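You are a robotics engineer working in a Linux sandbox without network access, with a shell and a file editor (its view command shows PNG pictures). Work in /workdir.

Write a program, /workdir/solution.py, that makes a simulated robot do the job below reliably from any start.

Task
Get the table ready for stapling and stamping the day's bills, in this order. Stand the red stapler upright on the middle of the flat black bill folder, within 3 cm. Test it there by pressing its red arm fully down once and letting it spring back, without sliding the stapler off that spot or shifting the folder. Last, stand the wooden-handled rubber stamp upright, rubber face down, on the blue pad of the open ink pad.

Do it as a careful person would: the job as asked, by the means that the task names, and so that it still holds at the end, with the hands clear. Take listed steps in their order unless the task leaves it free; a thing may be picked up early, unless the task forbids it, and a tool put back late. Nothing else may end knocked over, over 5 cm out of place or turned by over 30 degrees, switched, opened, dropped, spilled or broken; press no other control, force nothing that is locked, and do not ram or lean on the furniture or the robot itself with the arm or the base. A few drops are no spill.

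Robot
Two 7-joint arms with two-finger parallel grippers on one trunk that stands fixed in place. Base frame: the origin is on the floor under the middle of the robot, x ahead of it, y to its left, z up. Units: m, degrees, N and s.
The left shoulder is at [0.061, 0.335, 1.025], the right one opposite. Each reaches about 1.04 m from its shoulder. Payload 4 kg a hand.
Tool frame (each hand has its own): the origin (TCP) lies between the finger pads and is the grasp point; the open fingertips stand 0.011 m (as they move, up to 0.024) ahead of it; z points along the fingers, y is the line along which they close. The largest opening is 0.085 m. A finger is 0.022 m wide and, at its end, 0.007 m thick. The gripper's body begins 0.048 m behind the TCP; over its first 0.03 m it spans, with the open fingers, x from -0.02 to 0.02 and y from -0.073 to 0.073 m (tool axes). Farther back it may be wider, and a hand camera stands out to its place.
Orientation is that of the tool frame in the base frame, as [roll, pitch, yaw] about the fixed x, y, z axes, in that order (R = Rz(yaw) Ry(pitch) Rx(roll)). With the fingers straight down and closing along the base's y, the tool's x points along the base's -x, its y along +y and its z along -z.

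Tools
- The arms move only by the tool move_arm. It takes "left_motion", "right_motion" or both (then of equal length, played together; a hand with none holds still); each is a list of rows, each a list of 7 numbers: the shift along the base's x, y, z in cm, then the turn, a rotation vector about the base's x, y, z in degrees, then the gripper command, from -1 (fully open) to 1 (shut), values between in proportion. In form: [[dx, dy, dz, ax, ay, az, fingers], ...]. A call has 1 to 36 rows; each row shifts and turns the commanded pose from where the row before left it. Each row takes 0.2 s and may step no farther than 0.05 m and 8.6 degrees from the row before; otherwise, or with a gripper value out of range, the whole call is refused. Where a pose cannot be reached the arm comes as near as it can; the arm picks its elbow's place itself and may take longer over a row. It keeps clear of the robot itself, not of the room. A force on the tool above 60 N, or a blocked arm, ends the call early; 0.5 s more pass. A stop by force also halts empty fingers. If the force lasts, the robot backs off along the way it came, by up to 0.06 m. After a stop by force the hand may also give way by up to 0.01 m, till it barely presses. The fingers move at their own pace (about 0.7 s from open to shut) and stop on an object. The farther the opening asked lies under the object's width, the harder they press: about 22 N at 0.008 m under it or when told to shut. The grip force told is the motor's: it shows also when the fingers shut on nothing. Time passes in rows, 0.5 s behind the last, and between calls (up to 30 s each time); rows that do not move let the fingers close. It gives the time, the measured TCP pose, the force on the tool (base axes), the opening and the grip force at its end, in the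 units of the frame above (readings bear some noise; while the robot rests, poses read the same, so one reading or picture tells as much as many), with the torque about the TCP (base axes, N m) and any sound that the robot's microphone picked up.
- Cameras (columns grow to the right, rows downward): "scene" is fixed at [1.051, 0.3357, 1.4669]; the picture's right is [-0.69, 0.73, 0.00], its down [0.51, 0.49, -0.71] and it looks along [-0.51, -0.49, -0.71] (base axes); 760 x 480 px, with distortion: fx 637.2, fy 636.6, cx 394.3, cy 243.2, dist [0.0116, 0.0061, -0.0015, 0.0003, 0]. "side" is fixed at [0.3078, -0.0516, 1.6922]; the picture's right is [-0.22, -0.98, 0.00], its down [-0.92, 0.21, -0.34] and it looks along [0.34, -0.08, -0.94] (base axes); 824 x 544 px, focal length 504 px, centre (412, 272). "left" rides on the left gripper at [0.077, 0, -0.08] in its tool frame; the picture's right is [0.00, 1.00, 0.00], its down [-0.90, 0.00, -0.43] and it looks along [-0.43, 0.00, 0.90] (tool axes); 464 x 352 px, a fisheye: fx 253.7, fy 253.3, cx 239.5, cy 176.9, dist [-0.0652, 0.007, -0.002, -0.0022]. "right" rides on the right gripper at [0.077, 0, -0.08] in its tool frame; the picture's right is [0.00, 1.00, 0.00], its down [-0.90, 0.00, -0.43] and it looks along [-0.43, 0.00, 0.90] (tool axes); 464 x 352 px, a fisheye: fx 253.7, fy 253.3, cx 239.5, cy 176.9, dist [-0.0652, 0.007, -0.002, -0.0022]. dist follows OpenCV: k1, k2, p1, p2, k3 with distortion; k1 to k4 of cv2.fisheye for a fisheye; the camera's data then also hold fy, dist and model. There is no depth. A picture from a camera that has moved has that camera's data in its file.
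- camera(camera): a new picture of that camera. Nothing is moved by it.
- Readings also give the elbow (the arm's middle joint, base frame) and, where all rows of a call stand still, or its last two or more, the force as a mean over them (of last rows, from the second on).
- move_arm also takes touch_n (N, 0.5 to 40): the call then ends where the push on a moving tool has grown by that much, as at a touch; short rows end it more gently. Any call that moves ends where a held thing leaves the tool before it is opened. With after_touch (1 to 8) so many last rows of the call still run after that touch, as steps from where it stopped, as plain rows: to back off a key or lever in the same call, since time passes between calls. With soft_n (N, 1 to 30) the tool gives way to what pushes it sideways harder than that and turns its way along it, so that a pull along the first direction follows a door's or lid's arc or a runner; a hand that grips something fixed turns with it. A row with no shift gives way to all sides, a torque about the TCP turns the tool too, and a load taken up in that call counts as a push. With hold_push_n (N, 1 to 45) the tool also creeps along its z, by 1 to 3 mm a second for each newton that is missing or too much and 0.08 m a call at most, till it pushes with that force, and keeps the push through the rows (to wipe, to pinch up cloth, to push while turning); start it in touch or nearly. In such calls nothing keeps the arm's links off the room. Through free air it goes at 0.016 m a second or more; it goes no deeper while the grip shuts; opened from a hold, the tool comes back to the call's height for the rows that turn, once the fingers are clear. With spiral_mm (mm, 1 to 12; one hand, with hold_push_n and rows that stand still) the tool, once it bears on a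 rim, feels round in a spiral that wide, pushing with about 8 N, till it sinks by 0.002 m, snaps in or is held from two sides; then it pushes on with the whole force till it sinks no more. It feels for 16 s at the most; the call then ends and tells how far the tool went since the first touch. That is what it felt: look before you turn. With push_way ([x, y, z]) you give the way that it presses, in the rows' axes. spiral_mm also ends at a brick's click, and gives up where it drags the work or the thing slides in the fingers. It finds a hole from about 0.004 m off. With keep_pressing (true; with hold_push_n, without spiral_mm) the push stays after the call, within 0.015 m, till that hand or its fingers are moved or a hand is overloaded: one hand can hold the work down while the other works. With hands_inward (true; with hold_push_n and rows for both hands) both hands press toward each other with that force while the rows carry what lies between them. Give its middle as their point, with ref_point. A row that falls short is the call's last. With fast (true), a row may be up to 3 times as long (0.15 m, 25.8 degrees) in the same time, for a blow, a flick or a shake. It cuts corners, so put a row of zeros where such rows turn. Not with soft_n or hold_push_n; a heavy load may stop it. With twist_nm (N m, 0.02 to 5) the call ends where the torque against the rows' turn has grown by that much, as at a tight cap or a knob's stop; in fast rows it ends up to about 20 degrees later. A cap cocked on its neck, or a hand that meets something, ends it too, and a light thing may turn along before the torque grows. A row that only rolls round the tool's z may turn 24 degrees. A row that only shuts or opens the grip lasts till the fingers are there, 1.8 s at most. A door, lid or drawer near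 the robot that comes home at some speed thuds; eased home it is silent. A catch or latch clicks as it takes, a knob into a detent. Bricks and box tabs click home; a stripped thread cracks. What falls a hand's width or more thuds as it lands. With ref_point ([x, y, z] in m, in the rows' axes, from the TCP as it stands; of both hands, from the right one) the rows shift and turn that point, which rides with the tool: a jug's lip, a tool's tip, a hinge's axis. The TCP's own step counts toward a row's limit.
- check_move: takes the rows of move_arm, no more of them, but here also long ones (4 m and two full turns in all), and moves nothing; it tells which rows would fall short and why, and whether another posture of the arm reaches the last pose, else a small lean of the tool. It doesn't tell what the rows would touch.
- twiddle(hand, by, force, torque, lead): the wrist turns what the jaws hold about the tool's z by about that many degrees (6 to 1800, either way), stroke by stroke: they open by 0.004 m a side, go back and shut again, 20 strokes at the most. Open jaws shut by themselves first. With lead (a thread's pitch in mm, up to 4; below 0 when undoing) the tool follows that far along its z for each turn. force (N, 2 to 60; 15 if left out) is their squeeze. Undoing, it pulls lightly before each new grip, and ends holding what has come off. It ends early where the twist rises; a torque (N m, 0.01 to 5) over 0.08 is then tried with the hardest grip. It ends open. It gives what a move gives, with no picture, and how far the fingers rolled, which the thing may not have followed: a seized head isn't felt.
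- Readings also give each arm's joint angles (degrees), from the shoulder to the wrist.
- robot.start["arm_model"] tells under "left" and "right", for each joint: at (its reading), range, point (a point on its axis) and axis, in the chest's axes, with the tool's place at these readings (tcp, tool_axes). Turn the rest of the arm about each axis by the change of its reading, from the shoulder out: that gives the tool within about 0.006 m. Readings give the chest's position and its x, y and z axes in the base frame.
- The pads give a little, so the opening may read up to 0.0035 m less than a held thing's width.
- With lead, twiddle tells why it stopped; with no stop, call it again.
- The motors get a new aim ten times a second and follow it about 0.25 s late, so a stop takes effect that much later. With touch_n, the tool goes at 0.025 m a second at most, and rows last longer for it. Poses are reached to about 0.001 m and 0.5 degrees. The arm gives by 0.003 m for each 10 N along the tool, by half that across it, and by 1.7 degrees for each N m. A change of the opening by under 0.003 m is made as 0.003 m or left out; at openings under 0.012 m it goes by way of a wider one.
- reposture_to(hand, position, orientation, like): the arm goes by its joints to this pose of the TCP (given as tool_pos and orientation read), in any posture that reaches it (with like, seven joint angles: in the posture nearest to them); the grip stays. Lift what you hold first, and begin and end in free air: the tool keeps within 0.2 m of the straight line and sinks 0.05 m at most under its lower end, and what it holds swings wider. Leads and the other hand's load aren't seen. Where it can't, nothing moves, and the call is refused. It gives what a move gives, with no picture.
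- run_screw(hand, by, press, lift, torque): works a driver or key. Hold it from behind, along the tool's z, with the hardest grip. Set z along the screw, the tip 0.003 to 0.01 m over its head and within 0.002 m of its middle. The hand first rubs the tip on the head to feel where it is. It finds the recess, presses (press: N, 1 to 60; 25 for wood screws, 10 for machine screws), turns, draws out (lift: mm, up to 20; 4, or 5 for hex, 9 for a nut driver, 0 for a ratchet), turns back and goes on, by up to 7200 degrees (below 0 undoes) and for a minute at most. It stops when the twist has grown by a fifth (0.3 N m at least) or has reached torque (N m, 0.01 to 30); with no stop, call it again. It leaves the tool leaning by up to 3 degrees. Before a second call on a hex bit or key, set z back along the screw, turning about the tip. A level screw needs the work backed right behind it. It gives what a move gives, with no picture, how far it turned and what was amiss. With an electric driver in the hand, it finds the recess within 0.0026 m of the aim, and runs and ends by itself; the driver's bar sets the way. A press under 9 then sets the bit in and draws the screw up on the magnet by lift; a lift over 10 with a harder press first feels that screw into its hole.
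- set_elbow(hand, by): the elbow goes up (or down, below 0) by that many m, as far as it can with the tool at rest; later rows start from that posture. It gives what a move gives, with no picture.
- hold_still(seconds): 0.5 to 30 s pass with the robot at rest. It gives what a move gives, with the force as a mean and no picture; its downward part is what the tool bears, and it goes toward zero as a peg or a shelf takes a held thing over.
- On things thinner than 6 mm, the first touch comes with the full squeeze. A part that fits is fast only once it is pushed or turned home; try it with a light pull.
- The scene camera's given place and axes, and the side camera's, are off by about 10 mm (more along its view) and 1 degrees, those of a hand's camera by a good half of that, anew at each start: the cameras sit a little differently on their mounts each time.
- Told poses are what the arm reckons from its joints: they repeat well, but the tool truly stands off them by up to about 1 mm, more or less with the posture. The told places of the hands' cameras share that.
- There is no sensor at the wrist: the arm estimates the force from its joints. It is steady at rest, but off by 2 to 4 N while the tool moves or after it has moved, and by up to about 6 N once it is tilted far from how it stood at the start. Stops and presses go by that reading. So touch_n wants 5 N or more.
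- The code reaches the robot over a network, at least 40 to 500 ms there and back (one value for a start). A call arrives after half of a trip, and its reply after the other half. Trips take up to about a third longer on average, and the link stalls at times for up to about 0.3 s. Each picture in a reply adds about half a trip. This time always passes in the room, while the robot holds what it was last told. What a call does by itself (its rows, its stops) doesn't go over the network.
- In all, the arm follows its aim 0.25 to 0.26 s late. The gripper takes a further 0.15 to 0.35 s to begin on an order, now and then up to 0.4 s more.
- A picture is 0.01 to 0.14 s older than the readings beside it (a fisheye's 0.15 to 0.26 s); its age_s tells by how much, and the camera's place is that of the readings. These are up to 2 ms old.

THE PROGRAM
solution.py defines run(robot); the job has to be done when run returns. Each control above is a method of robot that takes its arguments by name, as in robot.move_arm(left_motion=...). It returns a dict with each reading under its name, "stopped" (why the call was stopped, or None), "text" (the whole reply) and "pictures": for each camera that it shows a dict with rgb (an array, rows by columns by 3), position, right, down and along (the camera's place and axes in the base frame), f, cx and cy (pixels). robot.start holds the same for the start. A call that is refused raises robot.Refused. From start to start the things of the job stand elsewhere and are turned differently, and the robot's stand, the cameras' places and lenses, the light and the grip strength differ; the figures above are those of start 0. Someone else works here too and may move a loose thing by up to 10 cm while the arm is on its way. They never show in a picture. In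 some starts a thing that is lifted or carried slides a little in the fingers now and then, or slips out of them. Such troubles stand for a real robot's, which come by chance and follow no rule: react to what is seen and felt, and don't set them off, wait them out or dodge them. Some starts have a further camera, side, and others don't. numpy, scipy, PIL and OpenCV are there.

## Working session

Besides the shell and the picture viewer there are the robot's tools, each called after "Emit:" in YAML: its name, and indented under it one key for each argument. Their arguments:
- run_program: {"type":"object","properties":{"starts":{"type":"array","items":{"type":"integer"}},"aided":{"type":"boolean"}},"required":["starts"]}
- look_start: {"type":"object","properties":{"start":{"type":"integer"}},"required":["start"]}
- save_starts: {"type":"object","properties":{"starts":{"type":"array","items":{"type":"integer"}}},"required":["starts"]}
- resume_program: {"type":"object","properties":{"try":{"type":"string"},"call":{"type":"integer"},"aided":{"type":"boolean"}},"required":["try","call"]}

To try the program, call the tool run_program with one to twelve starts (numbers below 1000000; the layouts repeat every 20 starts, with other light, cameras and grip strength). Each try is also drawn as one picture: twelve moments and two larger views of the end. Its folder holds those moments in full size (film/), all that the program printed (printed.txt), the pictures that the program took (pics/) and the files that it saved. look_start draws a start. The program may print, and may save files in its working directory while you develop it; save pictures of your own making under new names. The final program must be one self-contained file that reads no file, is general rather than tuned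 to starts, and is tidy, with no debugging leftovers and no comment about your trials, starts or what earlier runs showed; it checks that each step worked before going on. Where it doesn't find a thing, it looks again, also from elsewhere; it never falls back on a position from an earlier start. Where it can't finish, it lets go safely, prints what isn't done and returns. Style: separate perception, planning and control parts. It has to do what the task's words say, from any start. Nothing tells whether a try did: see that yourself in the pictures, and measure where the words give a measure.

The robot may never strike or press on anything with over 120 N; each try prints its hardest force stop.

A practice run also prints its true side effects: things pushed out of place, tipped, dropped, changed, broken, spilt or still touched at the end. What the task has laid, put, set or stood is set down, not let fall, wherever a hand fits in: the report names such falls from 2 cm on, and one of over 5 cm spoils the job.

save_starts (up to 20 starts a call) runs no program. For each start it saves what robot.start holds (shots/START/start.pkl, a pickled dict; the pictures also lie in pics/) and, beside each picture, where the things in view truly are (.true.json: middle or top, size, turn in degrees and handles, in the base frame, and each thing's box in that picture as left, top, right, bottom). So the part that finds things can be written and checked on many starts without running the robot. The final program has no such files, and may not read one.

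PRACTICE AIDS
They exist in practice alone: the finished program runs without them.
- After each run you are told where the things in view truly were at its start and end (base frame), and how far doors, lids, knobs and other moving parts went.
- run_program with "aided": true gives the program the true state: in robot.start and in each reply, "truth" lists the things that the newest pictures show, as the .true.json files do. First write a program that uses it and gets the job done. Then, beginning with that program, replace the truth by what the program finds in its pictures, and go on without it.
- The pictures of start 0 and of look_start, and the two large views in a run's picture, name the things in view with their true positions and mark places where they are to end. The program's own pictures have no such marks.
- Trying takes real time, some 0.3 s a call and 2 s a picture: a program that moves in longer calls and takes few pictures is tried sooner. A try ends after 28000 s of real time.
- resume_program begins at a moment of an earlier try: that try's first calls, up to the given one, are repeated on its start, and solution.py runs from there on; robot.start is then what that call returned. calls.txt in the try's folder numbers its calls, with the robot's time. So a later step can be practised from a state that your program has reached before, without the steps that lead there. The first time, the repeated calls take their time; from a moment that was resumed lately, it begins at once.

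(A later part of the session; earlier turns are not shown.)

```bash
cd /workdir && cat src/c_perception.py
```

```text
# =============================================================================
# Perception
# =============================================================================

WELL_SHOWN = 0.55           # with this share of its outline in a picture, a thing can be measured


class View:
    """One picture and its camera.  `mount` holds the camera's offset and tilt on its mount."""

    def __init__(self, picture, mount=None, tool=None, opening=0.085):
        self.rgb = cv2.GaussianBlur(np.asarray(picture["rgb"], np.float32), (0, 0), 0.6)
        self.told_place = np.asarray(picture["position"], float)
        self.told_axes = Rotation.from_matrix([picture["right"], picture["down"], picture["along"]]).as_matrix()
        self.focal = np.array([picture["f"], picture.get("fy", picture["f"])], float)
        self.centre = np.array([picture["cx"], picture["cy"]], float)
        self.distortion = np.r_[np.asarray(picture.get("dist", ()), float), np.zeros(5)][:5]
        self.fisheye = picture.get("model") == "fisheye"
        self.mount = np.zeros(6) if mount is None else mount
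        self.tool = tool
        self.gripper = [] if tool is None else [box.moved(tool) for box in self._gripper_boxes(opening)]
        self._colours = {}

    @staticmethod
    def _gripper_boxes(opening):
        inner, tip = opening / 2 - 0.003, fingertip_reach(opening) + 0.005
        boxes = [Box.spanning((-0.035, 0.035), (-0.05, 0.05), (-0.12, -0.052))]
        for side in (1, -1):
            boxes.append(Box.spanning((-0.014, 0.014), (side * inner, side * (inner + 0.016)), (-0.03, tip)))
            boxes.append(Box.spanning((-0.022, 0.022), (side * inner * 0.7, side * 0.08), (-0.08, tip - 0.038)))
        return boxes

    @property
    def eye(self):
        return self.told_place + self.mount[:3] @ self.told_axes

    def colour(self, kind):
        if kind not in self._colours:
            self._colours[kind] = kind.colour(*self.rgb.transpose(2, 0, 1)).astype(np.float32)
        return self._colours[kind]

    def _rays(self, points):
        return (points - self.eye) @ self.told_axes.T @ spin(self.mount[3:])[:3, :3]

    def project(self, points):
        ray, k = self._rays(points), self.distortion
        if self.fisheye:
            off_axis = np.minimum(np.arctan2(np.hypot(ray[..., 0], ray[..., 1]), ray[..., 2]), 1.4)
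            radius = off_axis * np.polyval([*k[3::-1], 1], off_axis ** 2)
            return unit(ray[..., :2]) * radius[..., None] * self.focal + self.centre
        x, y = (np.clip(ray[..., i] / np.maximum(ray[..., 2], 1e-3), -2, 2) for i in (0, 1))
        r2 = x * x + y * y
        gain = np.polyval([k[4], k[1], k[0], 1], r2)
        return np.stack([x * gain + 2 * k[2] * x * y + k[3] * (r2 + 2 * x * x),
                         y * gain + 2 * k[3] * x * y + k[2] * (r2 + 2 * y * y)], axis=-1) * self.focal + self.centre

    def sees(self, points, blockers=()):
        """Whether each point lies in the picture, with neither the gripper nor a blocker before it."""
        pixels = self.project(points)
        seen = ((pixels > 3) & (pixels < np.array(self.rgb.shape[1::-1]) - 4)).all(axis=-1)
        if self.fisheye:
            seen &= np.linalg.norm(pixels - self.centre, axis=-1) < 0.95 * self.focal[0]
        for box in (*self.gripper, *blockers):
            seen[seen] = ~box.hides(self.eye, points[seen])
        return seen

    def is_close_to(self, point):
        """Whether the camera looks down on a point from near enough to measure it well."""
        ray = self.eye - point
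        return np.linalg.norm(ray) < np.clip(1.5 * ray[2], 0.23, 0.38)

    def sample(self, kind, pixels):
        pixels = pixels.astype(np.float32)
        return cv2.remap(self.colour(kind), pixels[..., 0], pixels[..., 1], cv2.INTER_LINEAR,
                         borderMode=cv2.BORDER_REPLICATE)


@dataclass(eq=False)
class Thing:
    """A thing at a place, with how well the picture bears that out."""
    kind: Kind
    pose: np.ndarray
    fit: float = 0.0        # share of its visible outline that lies on an edge of its colour
    shown: float = 0.0      # share of its outline that is visible
    match: float = 0.0      # how well its colour fills the outline and no more, up to 1
    views: list = field(default_factory=list)       # hand pictures that show it at this place

    @property
    def upright(self):
        return self.pose[2, 2] > np.cos(np.radians(20))

    @property
    def lying(self):
        return self.pose[2, 2] < np.cos(np.radians(55))

    def boxes(self):
        return [box.moved(self.pose) for box in self.kind.bulk]

    def end_for_end(self):
        """The thing turned round so that its outline stays about where it is."""
        axis = SHELL_UP if self.kind is STAPLER and self.lying else np.array([0.0, 0.0, 1.0])
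        return Thing(self.kind, self.pose @ turned_about(np.eye(4), spin(np.pi * axis), SHELL_MIDDLE))


def coloured_parts(kind, pose, eye):
    """A thing's parts as seen from an eye.  The stapler's shell is open below: from there only its near flank shows."""
    ray = apply(np.linalg.inv(pose), eye) - SHELL_MIDDLE
    from_below = kind is STAPLER and ray @ SHELL_UP < 0
    return [apply(pose, part[part[:, 1] * np.sign(ray[1]) > -1e-5] if from_below else part) - eye for part in kind.parts]


def outline(view, kind, pose, samples=140):
    """Points on a thing's silhouette (in its own frame) and their outward directions in the picture."""
    parts = coloured_parts(kind, pose, view.eye)
    ahead = unit(unit(np.concatenate(parts)).mean(axis=0))
    across = unit(np.cross(ahead, np.eye(3)[np.argmin(np.abs(ahead))]))
    plane = np.array([across, np.cross(ahead, across)])

    def flat(rays):
        return rays @ plane.T / np.maximum(rays @ ahead, 1e-3)[:, None]

    rims = [part[cv2.convexHull(flat(part).astype(np.float32), returnPoints=False)[:, 0]] for part in parts]
    rims = [np.vstack([rim, rim[:1]]) for rim in rims]
    lengths = [np.linalg.norm(np.diff(rim, axis=0), axis=1) for rim in rims]
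    normals = [unit(np.diff(flat(rim), axis=0)) @ [[0, -1], [1, 0]] for rim in rims]
    spacing = sum(length.sum() for length in lengths) / samples
    points, outward = [], []
    for i, (rim, length) in enumerate(zip(rims, lengths)):
        ends = np.r_[0, np.cumsum(length)]
        along = np.arange(spacing / 2, ends[-1], spacing)
        edge = np.searchsorted(ends, along) - 1
        rays = rim[edge] + ((along - ends[edge]) / length[edge])[:, None] * (rim[edge + 1] - rim[edge])
        free = np.ones(len(rays), bool)
        for j in set(range(len(rims))) - {i}:
            free &= (((flat(rays)[:, None] - flat(rims[j])[:-1]) * normals[j]).sum(axis=-1) > 0).any(axis=1)
        points.append(rays[free] + view.eye)
        outward.append(normals[i][edge][free] @ plane)
    points, outward = np.concatenate(points), np.concatenate(outward)
    for label in kind.labels:
        bare = label.moved(pose).distance(points) > 0
        points, outward = points[bare], outward[bare]
    return apply(np.linalg.inv(pose), points), unit(view.project(points + 1e-4 * outward) - view.project(points))


@dataclass
class Edges:
    """Where the edges of a thing's colour lie along its expected outline."""
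    view: View
    points: np.ndarray      # in the thing's frame
    pixels: np.ndarray
    normals: np.ndarray
    fit: float
    shown: float

    def errors(self, pose):
        return ((self.view.project(apply(pose, self.points)) - self.pixels) * self.normals).sum(axis=1)


def trace_edges(view, kind, pose, reach, blockers=()):
    """Look for the edge of the thing's colour within `reach` metres of its outline."""
    points, normals = outline(view, kind, pose)
    placed = apply(pose, points)
    seen = view.sees(placed, blockers)
    if seen.sum() < 12:
        return Edges(view, points[:0], normals[:0], normals[:0], 0.0, 0.0)
    points, normals, placed = points[seen], normals[seen], placed[seen]
    per_metre = view.focal[0] / np.median(np.linalg.norm(placed - view.eye, axis=1))
    span = max(reach * per_metre, 2.5)
    steps = np.arange(-span - 3, span + 3, 0.25)
    expected = view.project(placed)
    profiles = view.sample(kind, expected[:, None] + steps[:, None] * normals[:, None])
    drop = -ndimage.gaussian_filter1d(profiles, 3.5, axis=1, order=1) * 4
    peaks = (drop >= np.roll(drop, 1, axis=1)) & (drop >= np.roll(drop, -1, axis=1)) & (np.abs(steps) <= span)
    drop = np.where(peaks, drop * (1 - 0.4 * (steps / span) ** 2), 0)
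    found, offset = drop.max(axis=1) > 0.05, steps[drop.argmax(axis=1)]
    fit = np.mean(found * np.exp(-0.5 * (offset / (0.7 + 0.0004 * per_metre)) ** 2))
    pixels = expected + offset[:, None] * normals
    return Edges(view, points[found], pixels[found], normals[found], float(fit), float(seen.mean()))


def coverage(view, thing, blockers):
    """The share of a thing's visible inside that has its colour."""
    rim = apply(thing.pose, outline(view, thing.kind, thing.pose)[0])
    points = np.concatenate([rim.mean(axis=0) + scale * (rim - rim.mean(axis=0)) for scale in (0.3, 0.6, 0.85)])
    points = points[view.sees(points, blockers)]
    return float(np.mean(view.sample(thing.kind, view.project(points)[None]) > 0.4)) if len(points) else 0.0


def softened(errors, scale):
    """Errors rescaled so that least squares pays little heed to those far above `scale`."""
    return np.sign(errors) * scale * np.sqrt(np.log1p((errors / scale) ** 2))


def slid(pose, change):
    """A pose slid level by change[:2] and turned about the vertical by change[2] radians."""
    return shift(*change[:2]) @ turned_about(pose, spin([0, 0, change[2]]), pose[:3, 3])


def nudged_about(pivot):
    """A move that shifts a pose by change[:3] and turns it about a point by the rotation vector change[3:]."""
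    return lambda pose, change: shift(*change[:3]) @ turned_about(pose, spin(change[3:]), pivot)


def settle(views, thing, blockers=(), move=slid, spread=(0.03, 0.03, 0.5), reaches=(0.009, 0.006, 0.003, 0.002)):
    """Fit a thing's outline to some pictures.  It may move by `move`, each way by about `spread`."""
    spread, change = np.asarray(spread), np.zeros(len(spread))
    for reach in reaches:
        traced = [trace_edges(view, thing.kind, move(thing.pose, change), reach, blockers) for view in views]
        if sum(len(edges.points) for edges in traced) < 12:
            break

        def errors(values):
            pose = move(thing.pose, values)
            return np.r_[softened(np.concatenate([edges.errors(pose) for edges in traced]), 350 * reach), values / spread]

        change = least_squares(errors, change, x_scale=spread, max_nfev=6).x
    pose = move(thing.pose, change)
    traced = [trace_edges(view, thing.kind, pose, 0.002, blockers) for view in views]
    shown = np.array([edges.shown for edges in traced])
    return Thing(thing.kind, pose, shown @ [edges.fit for edges in traced] / (shown.sum() + 1e-9), shown.max(), thing.match)


class TopView:
    """How much a level patch at a kind's height has that kind's colour: -1 to 1, and 0 where hidden."""

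    def __init__(self, view, kind, area, level, blockers):
        self.view, self.kind, self.level = view, kind, level
        vertices = np.concatenate(kind.parts)
        self.size = np.ptp(vertices, axis=0)
        self.height = level + (vertices[:, 2].min() + vertices[:, 2].max()) / 2
        self.border = int(1.5 * self.size.max() / kind.grain)
        self.origin = area.pose[:2, 3] - area.half[:2] - self.border * kind.grain
        counts = (2 * area.half[:2] / kind.grain).astype(int) + 2 * self.border + 1
        cells = np.moveaxis(np.indices(counts), 0, -1) * kind.grain + self.origin
        points = np.dstack([cells, np.full(counts, self.height)])
        colour = 2 * np.clip(view.sample(kind, view.project(points)), 0, 1) - 1
        self.seen = view.sees(points, blockers)
        self.colour = (colour * self.seen).astype(np.float32)

    def blobs(self, count):
        """Places of the strongest patches of about the kind's size."""
        width = self.size[:2].min() / self.kind.grain
        colour = (self.colour + 1) * self.seen
        blob = cv2.GaussianBlur(colour, (0, 0), 0.3 * width) - 0.7 * cv2.GaussianBlur(colour, (0, 0), 0.9 * width)
        peaks = (blob == ndimage.maximum_filter(blob, int(width) + 1)) & (blob > 0.15)
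        cells = np.argwhere(peaks[self.border:-self.border, self.border:-self.border]) + self.border
        return cells[np.argsort(-blob[tuple(cells.T)])[:count]] * self.kind.grain + self.origin

    def best_shift(self, pose, reach, rest):
        """Slide a silhouette to where the colour fills it best.  Gives the match and the pose there."""
        grain, eye = self.kind.grain, self.view.eye
        shadows = []
        for rays in coloured_parts(self.kind, pose @ rest, eye):
            shadow = eye[:2] + rays[:, :2] * (self.height - eye[2]) / np.minimum(rays[:, 2:], -0.02)
            shadows.append((shadow - self.origin) / grain)
        rim, slack = 5, int(reach / grain)
        low = np.concatenate(shadows).min(axis=0).astype(int) - rim
        high = np.concatenate(shadows).max(axis=0).astype(int) + rim + 2
        if (low < slack).any() or (high + slack > self.colour.shape).any():
            return -1.0, pose
        inside = np.zeros(high - low, np.uint8)
        for shadow in shadows:
            cv2.fillConvexPoly(inside, cv2.convexHull(np.int32((shadow - low)[:, ::-1] * 16)), 1, shift=4)
        ring = cv2.dilate(inside, np.ones((3, 3)), iterations=rim - 1) - inside
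        pattern = (inside / inside.sum() - ring / ring.sum()).astype(np.float32) / 2
        patch = self.colour[low[0] - slack:high[0] + slack, low[1] - slack:high[1] + slack]
        scores = cv2.matchTemplate(patch, pattern, cv2.TM_CCORR)
        best = np.array(np.unravel_index(scores.argmax(), scores.shape))
        return float(scores.max()), shift(*(best - slack) * grain) @ pose

    def guesses(self, rests):
        """The likeliest poses for each patch of colour, way of resting and half turn."""
        for place, rest in product(self.blobs(5), rests):
            for first in np.arange(0, self.kind.period, 180):
                yaws = np.arange(first, min(first + 180, self.kind.period), 10)
                pose = shift(*place, self.level)
                for reach in (0.4 * self.size.max(), 0.15 * self.size.max()):
                    tries = [self.best_shift(shift(*pose[:3, 3]) @ turn("z", yaw), reach, rest) for yaw in yaws]
                    match, pose = max(tries, key=lambda attempt: attempt[0])
                    if match < 0.15:
                        break
                else:
                    yield Thing(self.kind, pose @ rest, match=match)


def merit(thing):
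    return thing.match + thing.fit * min(1.0, 0.4 + thing.shown)


def credible(thing):
    if not thing.kind.crisp:
        return thing.match > 0.6
    if thing.shown < WELL_SHOWN:
        return thing.shown > 0.25 and thing.match > 0.2 and thing.fit > 0.65
    return thing.match > 0.2 and thing.fit > 0.3 and merit(thing) > 0.6 + 0.3 * thing.shown


def calibrate(mount, things, tool_views, apparent):
    """Adjust a hand camera's mount so that its pictures of the same resting things agree.

    `apparent` gives the poses at which the things appear in the last of the views.
    """
    seen = [(thing, [view for view in thing.views if view in tool_views]) for thing in things]
    seen = [(thing, views) for thing, views in seen if views]
    if not seen:
        return
    spread = np.r_[0.005, 0.005, 0.01, [0.007] * 3, [0.03, 0.03, 0.3] * len(seen)]
    change = np.r_[mount, np.zeros(3 * len(seen))]

    def poses(values):
        return [slid(thing.pose, part) for (thing, _), part in zip(seen, values[6:].reshape(-1, 3))]

    def errors(values, scale):
        mount[:] = values[:6]
        found = [edges.errors(pose) for group, pose in zip(traced, poses(values)) for edges in group]
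        return np.r_[0.3 * softened(np.concatenate(found), scale), values / spread]

    for reach, scales in ((0.006, (10, 3)), (0.004, (1.2,)), (0.002, (0.6,))):
        traced = [[trace_edges(view, thing.kind, apparent.get(thing, pose) if view is tool_views[-1] else pose, reach)
                   for view in views] for (thing, views), pose in zip(seen, poses(change))]
        for scale in scales:
            change = least_squares(errors, change, x_scale=spread, max_nfev=5, args=(scale,)).x
        mount[:], apparent = change[:6], {}
    for (thing, _), pose in zip(seen, poses(change)):
        thing.pose = pose


class Scene:
    """What is known of the things on the table and of the hand cameras' mounts."""

    def __init__(self):
        self.things = {}
        self.mounts = {side: np.zeros(6) for side in ("left", "right")}
        self._looks = {side: [] for side in self.mounts}
        self._placings = []         # each place at which a thing has been measured
        self._surveyed = []

    def boxes(self, without=()):
        return [box for kind, thing in self.things.items() if kind not in without for box in thing.boxes()]

    def footprints(self):
        """Points of the table on which things have been seen."""
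        sure = [thing for thing in self._placings if thing.fit > 0.6 and thing.pose[2, 3] < TABLE_HEIGHT + 0.005]
        return np.vstack([*self._surveyed, *(apply(thing.pose, part) for thing in sure for part in thing.kind.parts)])

    def blockers(self, kind):
        """Boxes that may hide a part of this kind of thing."""
        return self.boxes(without=(kind, FOLDER, PAD, TREE))

    def level_under(self, kind, point):
        """Height of what a thing of this kind would rest on at a point."""
        for base, height in ((FOLDER, FOLDER_THICKNESS), (PAD, PAD_HEIGHT)):
            if kind in (STAPLER, STAMP) and base in self.things:
                top = self.things[base].boxes()[-1]
                if (np.abs(top.local(point)) < top.half)[:2].all():
                    return TABLE_HEIGHT + height
        return TABLE_HEIGHT

    def search(self, view, kind, area=WORK_AREA, tipped=False):
        """The places within an area where a picture may show a kind of thing, best first."""
        blockers = self.blockers(kind)
        rests = [np.eye(4)] + (kind.fallen if tipped else [])
        level = self.level_under(kind, area.pose[:3, 3]) if area is not WORK_AREA else TABLE_HEIGHT
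        top_view = TopView(view, kind, area, level, blockers)
        guesses = sorted(top_view.guesses(rests), key=lambda guess: -guess.match)
        if not kind.crisp:
            return guesses
        guesses = [guess for guess in guesses[:10] if guess.match > guesses[0].match - 0.25]
        for guess in guesses:
            ray = np.r_[guess.pose[:2, 3], top_view.height] - view.eye
            guess.pose = shift(*ray * (self.level_under(kind, guess.pose[:3, 3]) - level) / ray[2]) @ guess.pose
        return sorted((settle([view], guess, blockers) for guess in guesses), key=merit, reverse=True)

    def survey(self, views, kinds, tipped=False):
        """Find things anywhere on the table, trusting places on which several pictures agree."""
        for kind in kinds:
            self.things.pop(kind, None)
            found = [[thing for thing in self.search(view, kind, tipped=tipped) if self._has_room(thing)]
                     for view in views]
            doubt = 0.9 if kind.crisp else 0.2
            best_vote = 0.35 if kind.crisp else 0.15
            for candidate in (thing for things in found for thing in things):
                near = [[thing for thing in things if apart(thing.pose, candidate.pose) < 0.06] for things in found]
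                voters = [things[0] for things in near if things and merit(things[0]) > doubt]
                weights = np.array([merit(thing) - doubt for thing in voters])
                if weights.sum() > best_vote:
                    best_vote, pose = weights.sum(), voters[weights.argmax()].pose.copy()
                    pose[:2, 3] = np.average([thing.pose[:2, 3] for thing in voters], axis=0, weights=weights)
                    self.things[kind] = Thing(kind, pose)
        self._surveyed += [self.things[kind].pose[:3, 3].copy() for kind in kinds if kind in self.things]

    def _has_room(self, thing):
        tall = [other for other in self.things.values() if not other.kind.crisp]
        return all(apart(thing.pose, other.pose) > 0.06 for other in tall)

    def seen_from_two_sides(self, thing, side):
        headings = [heading(view.tool) for view in thing.views if view.mount is self.mounts[side]]
        return any(abs(wrap(first - second)) > 60 for first, second in product(headings, headings))

    def update(self, view, side, held=None, tipped=()):
        """Take in a hand's picture.  Gives for each kind whether it is measured (True), gone (False) or neither."""
        sightings = {kind: self._follow(view, kind, kind in tipped) for kind in list(self.things) if kind is not held}
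        apparent = {self._enter(sighting, view): sighting.pose for sighting in sightings.values() if sighting}
        if held is None:
            self._looks[side] = self._looks[side][:4] + self._looks[side][4:][-3:] + [view]
            calibrate(self.mounts[side], self._placings, self._looks[side], apparent)
        for thing, pose in apparent.items():
            self._refine(thing, pose, side, thing.kind in tipped)
        return {kind: sighting and True for kind, sighting in sightings.items()}

    def _follow(self, view, kind, tipped):
        """Check a thing's place against a picture.  Gives the thing if it can be measured, and False if it is gone."""
        known, blockers = self.things[kind], self.blockers(kind)
        close = view.is_close_to(known.pose[:3, 3])
        as_known = settle([view], known, blockers, spread=(0.001, 0.001, 0.01), reaches=(0.003,))
        if as_known.shown < (0.2 if close and kind.crisp else 0.8) or (as_known.fit > 0.6 and as_known.shown < WELL_SHOWN):
            return None
        thing = settle([view], known, blockers) if kind.crisp else Thing(kind, known.pose)
        if thing.fit < (0.75 if close and thing.shown > 0.85 else 0.6):
            area = Box(shift(*known.pose[:3, 3]), np.array([0.13, 0.13, 0]))
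            found = next(filter(credible, self.search(view, kind, area, tipped or not known.upright)), None)
            if found and (found.fit > thing.fit + 0.1 or not kind.crisp):
                thing = found
            elif thing.fit < 0.4:
                return False if close and coverage(view, known, blockers) < 0.7 else None
        if thing.upright and known.upright and abs(wrap(heading(thing.pose) - heading(known.pose))) > 165:
            thing = settle([view], thing.end_for_end(), blockers) if kind.crisp else thing
        if kind.crisp and close and thing.shown > WELL_SHOWN:
            return thing
        if not kind.crisp or (apart(thing.pose, known.pose) > 0.025 and thing.fit > 0.65 and thing.shown > 0.25):
            self.things[kind] = Thing(kind, thing.pose)
        return None

    def _enter(self, sighting, view):
        """Add a picture to the thing's present placing, or open a new placing if the thing has plainly moved."""
        known = self.things[sighting.kind]
        if known not in self._placings or apart(sighting.pose, known.pose) > 0.035 or swing(sighting.pose, known.pose) > 12:
            known = self.things[sighting.kind] = sighting
            self._placings.append(known)
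        known.views.append(view)
        return known

    def _refine(self, thing, apparent, side, tipped):
        """Measure a thing in its newest picture, and forget older ones that disagree."""
        kind, blockers, (*older, newest) = thing.kind, self.blockers(thing.kind), thing.views[-5:]
        if self.seen_from_two_sides(thing, side):
            thing.pose = self._joint_pose(thing, tipped)
        shared, alone = (settle([newest], Thing(kind, pose), blockers) for pose in (thing.pose, apparent))
        fresh = alone if alone.fit > shared.fit + 0.2 else shared
        thing.pose, thing.fit, thing.shown = fresh.pose, fresh.fit, fresh.shown
        for view in older:
            then = settle([view], thing, blockers, reaches=(0.006, 0.003))
            if then.fit < 0.3 or apart(then.pose, thing.pose) > 0.005:
                thing.views.remove(view)

    def _joint_pose(self, thing, tipped):
        """Pictures from two sides also tell the nose from the tail, and whether a thing rests on some edge."""
        blockers, views = self.blockers(thing.kind), thing.views[-4:]
        ways = [thing, thing.end_for_end()] if thing.kind is STAPLER else [thing]
        ways = [settle(views, way, blockers) for way in ways]
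        best = max(ways, key=lambda way: way.fit)
        if tipped and best.fit < 0.7:
            free = nudged_about(thing.boxes()[-1].pose[:3, 3])
            for way in [settle(views, way, blockers, free, spread=[0.01] * 3 + [0.2] * 3) for way in ways]:
                lowest = min(box.corners()[:, 2].min() for box in way.boxes()) - TABLE_HEIGHT
                if way.fit > max(best.fit + 0.1, 0.6) and -0.006 < lowest < PAD_HEIGHT + 0.004:
                    best = way
        return best.pose

    def find_in_hand(self, view, kind, expected):
        """Where a held thing is now, given that it may have slid and swung between the pads."""
        move, closing_axis = nudged_about(view.tool[:3, 3]), view.tool[:3, 1]
        best = None
        for sunk, swung in product((0, 0.01), (0, -15, 15, -30, 30)):
            start = move(expected, np.r_[0, 0, -sunk, np.radians(swung) * closing_axis])
            thing = settle([view], Thing(kind, start), move=move, spread=(0.004, 0.004, 0.006, 0.12, 0.12, 0.12),
                           reaches=(0.008, 0.006, 0.004, 0.002, 0.001))
            if best is None or thing.fit > best.fit + 0.03:
                best = thing
            if best.fit > 0.7:
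                break
        return best
```

```bash
cd /workdir && cat src/d_planning.py
```

```text
# =============================================================================
# Planning
# =============================================================================

OPEN = 0.085
APPROACH_OPENING = 0.064
HOVER = 0.095               # the hand looks and waits this far back along its fingers
CARRY_HEIGHT = 0.035        # of a carried thing's underside over the table
FINGERS_DOWN = np.diag([-1.0, 1.0, -1.0, 1.0])
CAMERA_IN_TOOL = np.array([0.077, 0.0, -0.08])
TABLE = Box.spanning((0.15, 1.3), (-0.8, 0.8), (0, TABLE_HEIGHT))
MAST = Box.spanning((-0.1, -0.02), (-0.03, 0.03), (0, 1.8))


def backed(pose, distance=HOVER):
    return pose @ shift(z=-distance)


def raised(pose, height):
    return shift(z=max(0.0, height - pose[2, 3])) @ pose


def likeness(pose, headings):
    """By how many degrees a pose falls short of a quarter turn from each of some headings."""
    return sum(max(0.0, 90 - abs(wrap(heading(pose) - other))) for other in headings)


def cheapest_first(options):
    """The choices among (cost, choice) pairs that have a finite cost."""
    return [choice for cost, choice in sorted(options, key=lambda option: option[0]) if np.isfinite(cost)]


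def leaning(azimuth, lean, flipped=False):
    """Tool orientation whose fingers point down and, by `lean`, toward `azimuth`; the jaws close level."""
    return turn("z", azimuth) @ turn("y", -lean) @ FINGERS_DOWN @ turn("z", 180 * flipped)


def between(start, end, share, long_way=False):
    """The pose part way from one to another, turning about the vertical the short or the long way."""
    quaternion = Rotation.from_matrix(end[:3, :3] @ start[:3, :3].T).as_quat()
    twist = wrap(np.degrees(2 * np.arctan2(quaternion[2], quaternion[3])))
    twist -= 360 * np.sign(twist) * long_way
    rest = rotvec_between(start, turn("z", -twist) @ end)
    pose = turn("z", share * twist) @ spin(share * rest) @ start
    pose[:3, 3] = start[:3, 3] + share * (end[:3, 3] - start[:3, 3])
    return pose


def path_through(keys, stride=0.025, turning=6.0):
    """One pose for each row of a move through key poses, easing in and out at each."""
    path = []
    for start, end in zip(keys, keys[1:]):
        length = max(np.linalg.norm(end[:3, 3] - start[:3, 3]) / stride, swing(start, end) / turning)
        if length > 1e-3:
            speeds = np.ones(int(np.ceil(length)) + 1)
            speeds[[0, -1]] = 0.5
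            path += [between(start, end, share) for share in np.cumsum(speeds) / speeds.sum()]
    return path or keys[-1:]


def finger_balls(opening):
    """Rows of (x, y, z, radius) in the tool frame that cover the fingers."""
    half, tip = opening / 2, fingertip_reach(opening)
    pads = [(x, side * (half + 0.004), z, 0.007)
            for side, x, z in product((1, -1), (-0.006, 0.006), (tip - 0.006, tip - 0.02))]
    links = [ball for side in (1, -1) for ball in ((0, side * (half + 0.014), -0.025, 0.018),
                                                   (0, side * (0.034 + half / 2), -0.06, 0.024))]
    return np.array(pads + links)


BODY_BALLS = np.array([
    (0, 0, -0.070, 0.026), (0, 0, -0.105, 0.045), (0, 0, -0.15, 0.05), (0, 0, -0.2, 0.052), (0, 0, -0.25, 0.052),
    (0, 0, -0.31, 0.06), (0.08, 0, -0.092, 0.028), (-0.045, 0, -0.1, 0.032),
    (0.055, 0.025, -0.175, 0.038), (0.055, -0.025, -0.175, 0.038)])


def hand_balls(opening):
    return np.vstack([finger_balls(opening), BODY_BALLS])


def load_balls(kind, held):
    """Small balls over the faces of a held thing, in the tool frame; `held` is its pose there."""
    points = []
    for box in kind.bulk:
        ticks = [np.linspace(-half, half, int(half / 0.009) + 2) for half in box.half]
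        points.append(apply(held @ box.pose, np.array(list(product(*ticks)))))
    points = np.concatenate(points)
    return np.c_[points, np.full(len(points), 0.002)]


def clearance(poses, balls, boxes):
    """For each tool pose, the least gap between its balls and the boxes."""
    poses = np.asarray(poses)
    centres = np.einsum("...ij,bj->...bi", poses[..., :3, :3], balls[:, :3]) + poses[..., None, :3, 3]
    gaps = [(box.distance(centres) - balls[:, 3]).min(axis=-1) for box in boxes]
    return np.min(gaps + [np.ones(poses.shape[:-2])], axis=0)


class Arm:
    """The kinematics of one arm, to rehearse paths before they are played."""

    def __init__(self, start, side):
        model = start["arm_model"][side]
        chest = shift(*start["chest position"])
        chest[:3, :3] = np.transpose(start["chest axes"])
        tool = shift(*model["tcp"])
        tool[:3, :3] = Rotation.from_matrix(np.transpose(model["tool_axes"])).as_matrix()
        self.side, self.tool = side, chest @ tool
        self.at = np.radians(model["at"])
        self.limits = np.radians(np.array(model["range"]) + [5, -5])
        self.points = apply(chest, model["point"])
        self.axes = unit(np.array(model["axis"]) @ chest[:3, :3].T)
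        shoulder, elbow, wrist = self.points[[1, 3, 5]]
        self.shoulder, self.hand_length = shoulder, np.linalg.norm(self.tool[:3, 3] - wrist)
        self.reach = np.linalg.norm(elbow - shoulder) + np.linalg.norm(wrist - elbow)

    def slack(self, poses):
        """How much farther the arm could stretch at these tool poses."""
        wrist = poses[..., :3, 3] - self.hand_length * poses[..., :3, 2]
        return self.reach - np.linalg.norm(wrist - self.shoulder, axis=-1)

    def forward(self, joints):
        """The tool's pose, and each joint's place and axis."""
        moved, points, axes = np.eye(4), [], []
        for point, axis, angle in zip(self.points, self.axes, joints - self.at):
            points.append(apply(moved, point))
            axes.append(moved[:3, :3] @ axis)
            step = spin(axis * angle)
            step[:3, 3] = point - step[:3, :3] @ point
            moved = moved @ step
        return moved @ self.tool, np.array(points), np.array(axes)

    def follow(self, joints, path):
        """Follow a path with the least joint motion, as the robot does.

        Gives the last joint angles and points along the arm at each pose, or None if it can't.
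        """
        limbs = []
        tool, points, axes = self.forward(joints)
        for pose in path:
            before = joints
            for gain in (0.5, 1.0, 1.0):
                error = np.r_[pose[:3, 3] - tool[:3, 3], cv2.Rodrigues(pose[:3, :3] @ tool[:3, :3].T)[0].ravel()]
                jacobian = np.vstack([np.cross(axes, tool[:3, 3] - points).T, axes.T])
                joints = joints + gain * jacobian.T @ np.linalg.solve(jacobian @ jacobian.T + 1e-5 * np.eye(6), error)
                tool, points, axes = self.forward(joints)
            outside = (joints < np.minimum(self.limits[:, 0], before)) | (joints > np.maximum(self.limits[:, 1], before))
            if outside.any() or np.abs(joints - before).max() > 0.35 or np.linalg.norm(pose[:3, 3] - tool[:3, 3]) > 0.002:
                return None
            limbs.append(np.vstack([np.linspace(points[1], points[3], 5)[2:], np.linspace(points[3], points[5], 5)[1:]]))
        return joints, np.array(limbs)


@dataclass
class State:
    """A hand's tool pose and joint angles."""
    arm: Arm
    pose: np.ndarray
    joints: np.ndarray


@dataclass
class Move:
    path: list
    end: State


@dataclass
class Grip:
    """A way to take a thing: the tool's pose in the thing's frame."""
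    reach: np.ndarray       # as the open jaws come in
    hold: np.ndarray        # once the jaws have squared the thing
    cost: float


def stapler_grips():
    """Across the red shell, over the centre of weight.  Askew grips are for tight spots and the edge of reach."""
    grips = []
    for lean, flipped, skew, roll in product(range(-40, 41, 10), (False, True), (0, -10, 10), (0, -5, 5, -10, 10, -20, 20)):
        at_shell = shift(x=-0.003, z=0.044)
        square = leaning(0, lean, flipped) @ shift(z=0.003)
        grips.append(Grip(at_shell @ turn("z", skew) @ turn("x", roll) @ square, at_shell @ square,
                          0.012 * abs(lean) + 0.08 * abs(skew) + 0.12 * abs(roll)))
    return grips


def stamp_grips():
    """On the round knob, from any side.  A fallen stamp is taken with the fingertips, to keep them off the table."""
    grips = []
    slants = [(lean, 0.0) for lean in range(0, 51, 10)] + [(lean, 0.015) for lean in range(40, 81, 10)]
    for azimuth, (lean, back), flipped in product(range(0, 360, 15), slants, (False, True)):
        if lean or not flipped:
            pose = backed(shift(*KNOB_MIDDLE) @ leaning(azimuth, lean, flipped), back)
            grips.append(Grip(pose, pose, 0.015 * lean + 60 * back))
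    return grips


GRIPS = {STAPLER: stapler_grips(), STAMP: stamp_grips()}


def rolling_arc(stapler):
    """Offsets for a fingertip that draws the base plate's upper edge round its lower one, and then leaves it."""
    outward, up = unit(-stapler[:3, 2] * [1, 1, 0]), np.array([0.0, 0.0, 1.0])
    angles = np.radians(np.arange(0, 69, 4))[:, None]
    arc = ((STAPLER_WIDTH * np.sin(angles) + STAPLER_PLATE * (1 - np.cos(angles))) * outward
           + (STAPLER_WIDTH * (np.cos(angles) - 1) + STAPLER_PLATE * np.sin(angles)) * up)
    return np.vstack([arc, arc[-1] + np.arange(1, 8)[:, None] * (0.003 * outward + 0.001 * up)])


class Planner:
    """Chooses hands, grips and paths that keep clear of everything the scene knows."""

    def __init__(self, scene):
        self.scene = scene

    def obstacles(self, without=()):
        things = [Box(box.pose, box.half + [0.004, 0.004, 0], box.rounding) for box in self.scene.boxes(without)]
        return things + [MAST, TABLE]

    def rehearse(self, state, path, balls, margin, without=()):
        """The move along a path, if it keeps the margin (or all the room it begins with) everywhere."""
        boxes = self.obstacles(without)
        gaps = clearance([state.pose] + path, balls, boxes)
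        if gaps.min() < min(margin, gaps[0] - 0.001) or state.arm.slack(np.array(path)).min() < 0.004:
            return None
        followed = state.arm.follow(state.joints, path)
        if followed is None:
            return None
        joints, limbs = followed
        gaps = np.min([box.distance(limbs).min(axis=1) for box in boxes], axis=0)
        return Move(path, State(state.arm, path[-1], joints)) if gaps.min() > min(0.07, gaps[0] - 0.001) else None

    def straight(self, state, end, opening, without=()):
        """A short straight move toward or away from a thing."""
        return self.rehearse(state, path_through([state.pose, end], 0.015), hand_balls(opening), 0.002, without)

    def travel(self, state, end, ways=(False, True), lowest=0.0):
        """A move of the empty hand through free air; `ways` tells whether it may turn the long way round."""
        start, balls = state.pose, hand_balls(OPEN)
        margin = min(0.025, float(clearance(end, balls, self.obstacles())) - 0.001)
        if margin < 0.005 or state.arm.slack(end) < 0.008:
            return None
        heights = [height for height in (0, TABLE_HEIGHT + 0.22, SAFE_HEIGHT) if height >= lowest]
        for height, inward, long_way in product(heights, (0, 0.12), ways):
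            middle = between(start, end, 0.5, long_way)
            middle = raised(shift(*inward * unit(state.arm.shoulder - middle[:3, 3])[:2]) @ middle, height)
            routes = [[start, middle, end]] if inward or long_way or height else [[start, end]]
            if height > min(start[2, 3], end[2, 3]) + 0.02:
                upright = [[start, raised(start, height), middle, raised(end, height), end],
                           [start, raised(start, height), middle, end]]
                routes = upright[:1] if lowest else routes + upright
            for keys in routes:
                move = self.rehearse(state, path_through(keys, 0.035, 7.0), balls, margin)
                if move:
                    return move
        return None

    def first_travel(self, state, poses, lowest=0.0):
        """The move to the first of some poses that the hand can get to, with a short turn if that can be."""
        balls, boxes = hand_balls(OPEN), self.obstacles()
        poses = [pose for pose in poses if state.arm.slack(pose) > 0.015 and clearance(pose, balls, boxes) > 0.02]
        tries = [(pose, long_way) for batch in (poses[:6], poses[6:24]) for long_way in (False, True) for pose in batch]
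        return next(filter(None, (self.travel(state, pose, (long_way,), lowest) for pose, long_way in tries)), None)

    def park(self, state):
        """A move up, back and out to the side, where the hand is out of the other one's way."""
        x, y, _ = state.arm.shoulder
        poses = [shift(x + ahead, y + np.sign(y) * aside, SAFE_HEIGHT) @ leaning(azimuth, 0)
                 for ahead, aside in ((0.35, 0.15), (0.45, 0.1), (0.35, 0.03)) for azimuth in range(0, 360, 60)]
        poses[:6] = sorted(poses[:6], key=lambda pose: swing(state.pose, pose))
        return self.first_travel(state, poses)

    def overview(self, state, point, unlike=()):
        """A move high over the table, to where the hand's camera sees a point and all around it."""
        options = []
        for azimuth, lean, flipped in product(range(0, 360, 20), (0, 10, 20, 30), (False, True)):
            pose = shift(*point) @ leaning(azimuth, lean, flipped)
            if lean or not flipped:
                pose = backed(pose, (SAFE_HEIGHT - point[2]) / np.cos(np.radians(lean)))
                options.append((2 * lean + 0.3 * swing(state.pose, pose) + 2 * likeness(pose, unlike), pose))
        return self.first_travel(state, cheapest_first(options), lowest=SAFE_HEIGHT)

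    def viewpoint(self, state, point, distance, unlike=()):
        """A move to where the hand's camera sees a point, turned well away from the given headings."""
        tall = self.scene.boxes(without=JOB_KINDS)
        around = point + 0.05 * np.array([(1, 1, 0), (1, -1, 0), (-1, 1, 0), (-1, -1, 0)])
        options = []
        for azimuth, lean, flipped, nearer in product(range(0, 360, 20), range(0, 41, 10), (False, True), (0, 0.05)):
            pose = backed(shift(*point) @ leaning(azimuth, lean, flipped), distance - nearer)
            eye = apply(pose, CAMERA_IN_TOOL)
            if (lean or not flipped) and not any(box.hides(eye, around).any() for box in tall):
                options.append((2 * lean + 0.3 * swing(state.pose, pose) + 2 * likeness(pose, unlike) + 400 * nearer, pose))
        return self.first_travel(state, cheapest_first(options))

    def goals(self, kind, base):
        """Poses in which a thing stands on the middle of its base, each with a cost."""
        pose = self.scene.things[base].pose
        if kind is STAPLER:
            yaws = range(0, 360, 15)
            return [(pose @ shift(z=FOLDER_THICKNESS) @ turn("z", yaw), 0.003 * abs(wrap(yaw - 90, 180))) for yaw in yaws]
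        return [(pose @ shift(z=PAD_HEIGHT) @ turn("z", yaw + off), 0.06 * abs(off))
                for yaw in (0, 180) for off in (0, -5, 5, -10, 10)]

    def over_table(self, points):
        """Whether points lie amid the places where things have stood, and so surely over the table."""
        hull = cv2.convexHull(self.scene.footprints()[:, :2].astype(np.float32))
        return np.array([cv2.pointPolygonTest(hull, (float(x), float(y)), False) >= 0 for x, y, *_ in points])

    def spare_spots(self, kind, near):
        """Free places on the table to put a thing down and take it anew, each with a cost."""
        grid = np.array([(near[0] + dx, near[1] + dy, TABLE_HEIGHT)
                         for dx, dy in product(np.arange(-0.3, 0.31, 0.025), repeat=2)])
        poses = np.reshape([shift(*spot) @ turn("z", yaw) for spot in grid[self.over_table(grid)]
                            for yaw in range(0, 360, 30)], (-1, 4, 4))
        foot = load_balls(kind, np.eye(4))
        gaps = clearance(poses, foot[foot[:, 2] < 0.001], self.scene.boxes(without=(kind,)))
        costs = 3 * np.linalg.norm(poses[:, :3, 3] - near, axis=1) + 20 * np.maximum(0.04 - gaps, 0)
        middle = 0.6 * kind.bulk[0].corners()
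        return [(poses[index], costs[index]) for index in np.argsort(costs)
                if gaps[index] > 0.01 and self.over_table(apply(poses[index], middle)).all()][:120]

    def lift(self, state, kind, held):
        """The lift of a thing just taken, which also turns a fallen one upright; `held` is its pose in the tool frame."""
        start, up, balls = state.pose, (state.pose @ held)[:3, 2], hand_balls(KNOB_WIDTH)
        top = shift(z=max(TABLE_HEIGHT + CARRY_HEIGHT + np.linalg.inv(held)[2, 3] - start[2, 3], 0.015)) @ start
        fallen = up[2] < 0.9
        rise = self.rehearse(state, path_through([start, shift(z=0.045) @ start if fallen else top], 0.01), balls, 0.002, (kind,))
        if rise is None or not fallen:
            return rise
        righting = spin(unit(np.cross(up, [0, 0, 1])) * np.arccos(up[2]))
        ends = [turned_about(top, turn("z", yaw) @ righting, top[:3, 3]) for yaw in range(-175, 176, 35)]
        for end in cheapest_first((self._strain(state.arm, end, kind) + 0.005 * swing(start, end), end) for end in ends):
            path = path_through([rise.end.pose, end], 0.01, 5.0)
            move = self.rehearse(rise.end, path, np.vstack([balls, load_balls(kind, held)]), 0.004, (kind,))
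            if move:
                return Move(rise.path + path, move.end)
        return None

    def _carry_routes(self, start, end):
        """Key poses of the ways to carry a thing: straight, round, round with the thing turned slim, and over."""
        sideways = unit(np.cross([0, 0, 1], end[:3, 3] - start[:3, 3]))

        def via(share, aside=0.0, yaw=0.0, long_way=False):
            pose = shift(*aside * sideways) @ between(start, end, share, long_way)
            return turned_about(pose, turn("z", yaw), pose[:3, 3])

        detours = [[via(share, aside)] for aside in (-0.03, 0.03, -0.06, 0.06, -0.1, 0.1, -0.15, 0.15)
                   for share in (0.5, 0.25, 0.75)]
        detours += [[via(0.15, aside / 2, yaw), via(0.65, aside, yaw)]
                    for yaw in (-45, 45, -80, 80) for aside in (0, -0.03, 0.03, -0.06, 0.06, -0.09, 0.09)]
        detours += [[via(0.5, long_way=True)]]
        yield [start, end]
        for keys in detours:
            if self.over_table([key[:3, 3] for key in keys]).all():
                yield [start, *keys, end]
        for long_way, rise in product((False, True), (0.035, 0.06, 0.125)):
            yield [start, *(shift(z=rise) @ key for key in (start, via(0.5, long_way=long_way), end)), end]

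    def carry(self, state, kind, held, goal):
        """A move of a held thing to just over its goal, low over the table if it can be."""
        end = shift(z=TABLE_HEIGHT + CARRY_HEIGHT - goal[2, 3]) @ goal @ np.linalg.inv(held)
        balls = np.vstack([hand_balls(KNOB_WIDTH), load_balls(kind, held)])
        margin = min(0.012, float(clearance(end, balls, self.obstacles(without=(kind,)))) - 0.001)
        if margin < 0.003:
            return None
        moves = (self.rehearse(state, path_through(keys, 0.018, 5.0), balls, margin, without=(kind,))
                 for keys in self._carry_routes(state.pose, end))
        return next(filter(None, moves), None)

    def put_down(self, state, kind, held, goal):
        """The carry to a goal, if the hand can then also set the thing down and back away."""
        place = goal @ np.linalg.inv(held)
        carry = self.carry(state, kind, held, goal)
        lower = carry and self.straight(carry.end, place, APPROACH_OPENING, without=(kind,))
        leave = lower and self.straight(lower.end, backed(place), APPROACH_OPENING, without=(kind,))
        return carry if leave else None

    def _strain(self, arm, poses, kind):
        """A cost for working at tool poses near the end of reach or close to things; infinite where it can't."""
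        boxes = self.obstacles(without=(kind, FOLDER, PAD))[:-1]
        slack = np.minimum(arm.slack(poses), arm.slack(poses @ shift(z=-HOVER)))
        gaps = np.minimum(clearance(poses, hand_balls(APPROACH_OPENING), boxes),
                          clearance(poses @ shift(z=-HOVER), hand_balls(OPEN), boxes) - 0.005)
        cost = 25 * np.maximum(0.055 - slack, 0) + 30 * np.maximum(0.04 - gaps, 0)
        return np.where((slack > 0.012) & (gaps > 0.004), cost, np.inf)

    def best_carry(self, state, kind, held, goals):
        """The carry to the best of some goals for a thing in the hand, and that goal."""
        places = np.reshape([goal for goal, _ in goals], (-1, 4, 4)) @ np.linalg.inv(held)
        costs = self._strain(state.arm, places, kind) + [cost for _, cost in goals] + 0.005 * swing(state.pose, places)
        for index in np.argsort(costs)[:min(12, np.isfinite(costs).sum())]:
            carry = self.put_down(state, kind, held, goals[index][0])
            if carry:
                return carry, goals[index][0]
        return None, None

    def transfer(self, states, kind, goals):
        """The best grip, and the move to hover over it, from which a thing can be brought to one of the goals.

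        `states` lists the hands, the preferred one first.
        """
        thing, grips = self.scene.things[kind], GRIPS[kind]
        picks = thing.pose @ np.array([grip.reach for grip in grips])
        places = np.array([goal for goal, _ in goals])[:, None] @ np.array([grip.hold for grip in grips])
        fits = (clearance(picks, BODY_BALLS, thing.boxes()) > -0.001) & (picks[:, 2, 2] < -0.55)
        fits &= clearance(picks, hand_balls(KNOB_WIDTH), self.obstacles(without=(kind,))) > 0.001
        costs = []
        for rank, state in enumerate(states):
            per_goal = self._strain(state.arm, places, kind) + 0.005 * swing(picks, places) + [[cost] for _, cost in goals]
            costs.append(per_goal.min(axis=0) + self._strain(state.arm, picks, kind) + np.where(fits, 0, np.inf)
                         + [grip.cost for grip in grips] + 0.002 * swing(state.pose, picks) + 0.6 * rank)
        costs = np.array(costs)
        for index in np.argsort(costs, axis=None)[:min(40, np.isfinite(costs).sum())]:
            hand, number = np.unravel_index(index, costs.shape)
            grip, held = grips[number], np.linalg.inv(grips[number].hold)
            approach = self.travel(states[hand], backed(picks[number]))
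            descend = approach and self.straight(approach.end, picks[number], APPROACH_OPENING, without=(kind,))
            lift = descend and self.lift(descend.end, kind, held)
            if lift and self.best_carry(lift.end, kind, held, goals)[0]:
                return grip, approach
        return None, None

    def _poke(self, state, options, motion):
        """The move to hover over the best of some (cost, pose) options from which shut fingers can make a motion."""
        costs = [cost + self._strain(state.arm, pose, STAPLER) + 0.005 * swing(state.pose, pose) for cost, pose in options]
        for pose in cheapest_first(zip(costs, (pose for _, pose in options)))[:20]:
            approach = self.travel(state, backed(pose))
            path = path_through([backed(pose), pose], 0.015) + [shift(*offset) @ pose for offset in motion]
            if approach and self.rehearse(approach.end, path, hand_balls(0.0), 0.002, without=(STAPLER,)):
                return approach, pose
        return None, None

    def press(self, state):
        """The move to hover over the stapler's nose, and the tool pose at which shut fingers touch it."""
        stapler = self.scene.things[STAPLER].pose
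        spot, options = apply(stapler, STAPLER_PRESS_SPOT), []
        for lean, azimuth, flipped in product((0, 10, 20, 30), range(0, 360, 45), (False, True)):
            pose = backed(shift(*spot) @ leaning(heading(stapler) + azimuth, lean, flipped), fingertip_reach(0))
            options.append((0.05 * lean + 0.3 * (azimuth % 90 > 0), shift(z=0.011 * np.sin(np.radians(lean))) @ pose))
        return self._poke(state, options, [(0, 0, -0.018)])

    def roll_up(self, state):
        """For a stapler on its side: the move to hover, and the tool pose that touches its base plate's upper edge."""
        stapler = self.scene.things[STAPLER].pose
        spot = apply(stapler, (0, np.sign(stapler[2, 1]) * STAPLER_WIDTH / 2, STAPLER_PLATE - 0.003))
        options = []
        for lean, azimuth, roll in product((0, 10, 20, 30), (0, 180), (90, -90)):
            pose = backed(shift(*spot) @ leaning(heading(stapler) + azimuth, lean) @ turn("z", roll), fingertip_reach(0))
            options.append((0.05 * lean, shift(z=0.007 * np.sin(np.radians(lean))) @ pose))
        return self._poke(state, options, rolling_arc(stapler))
```

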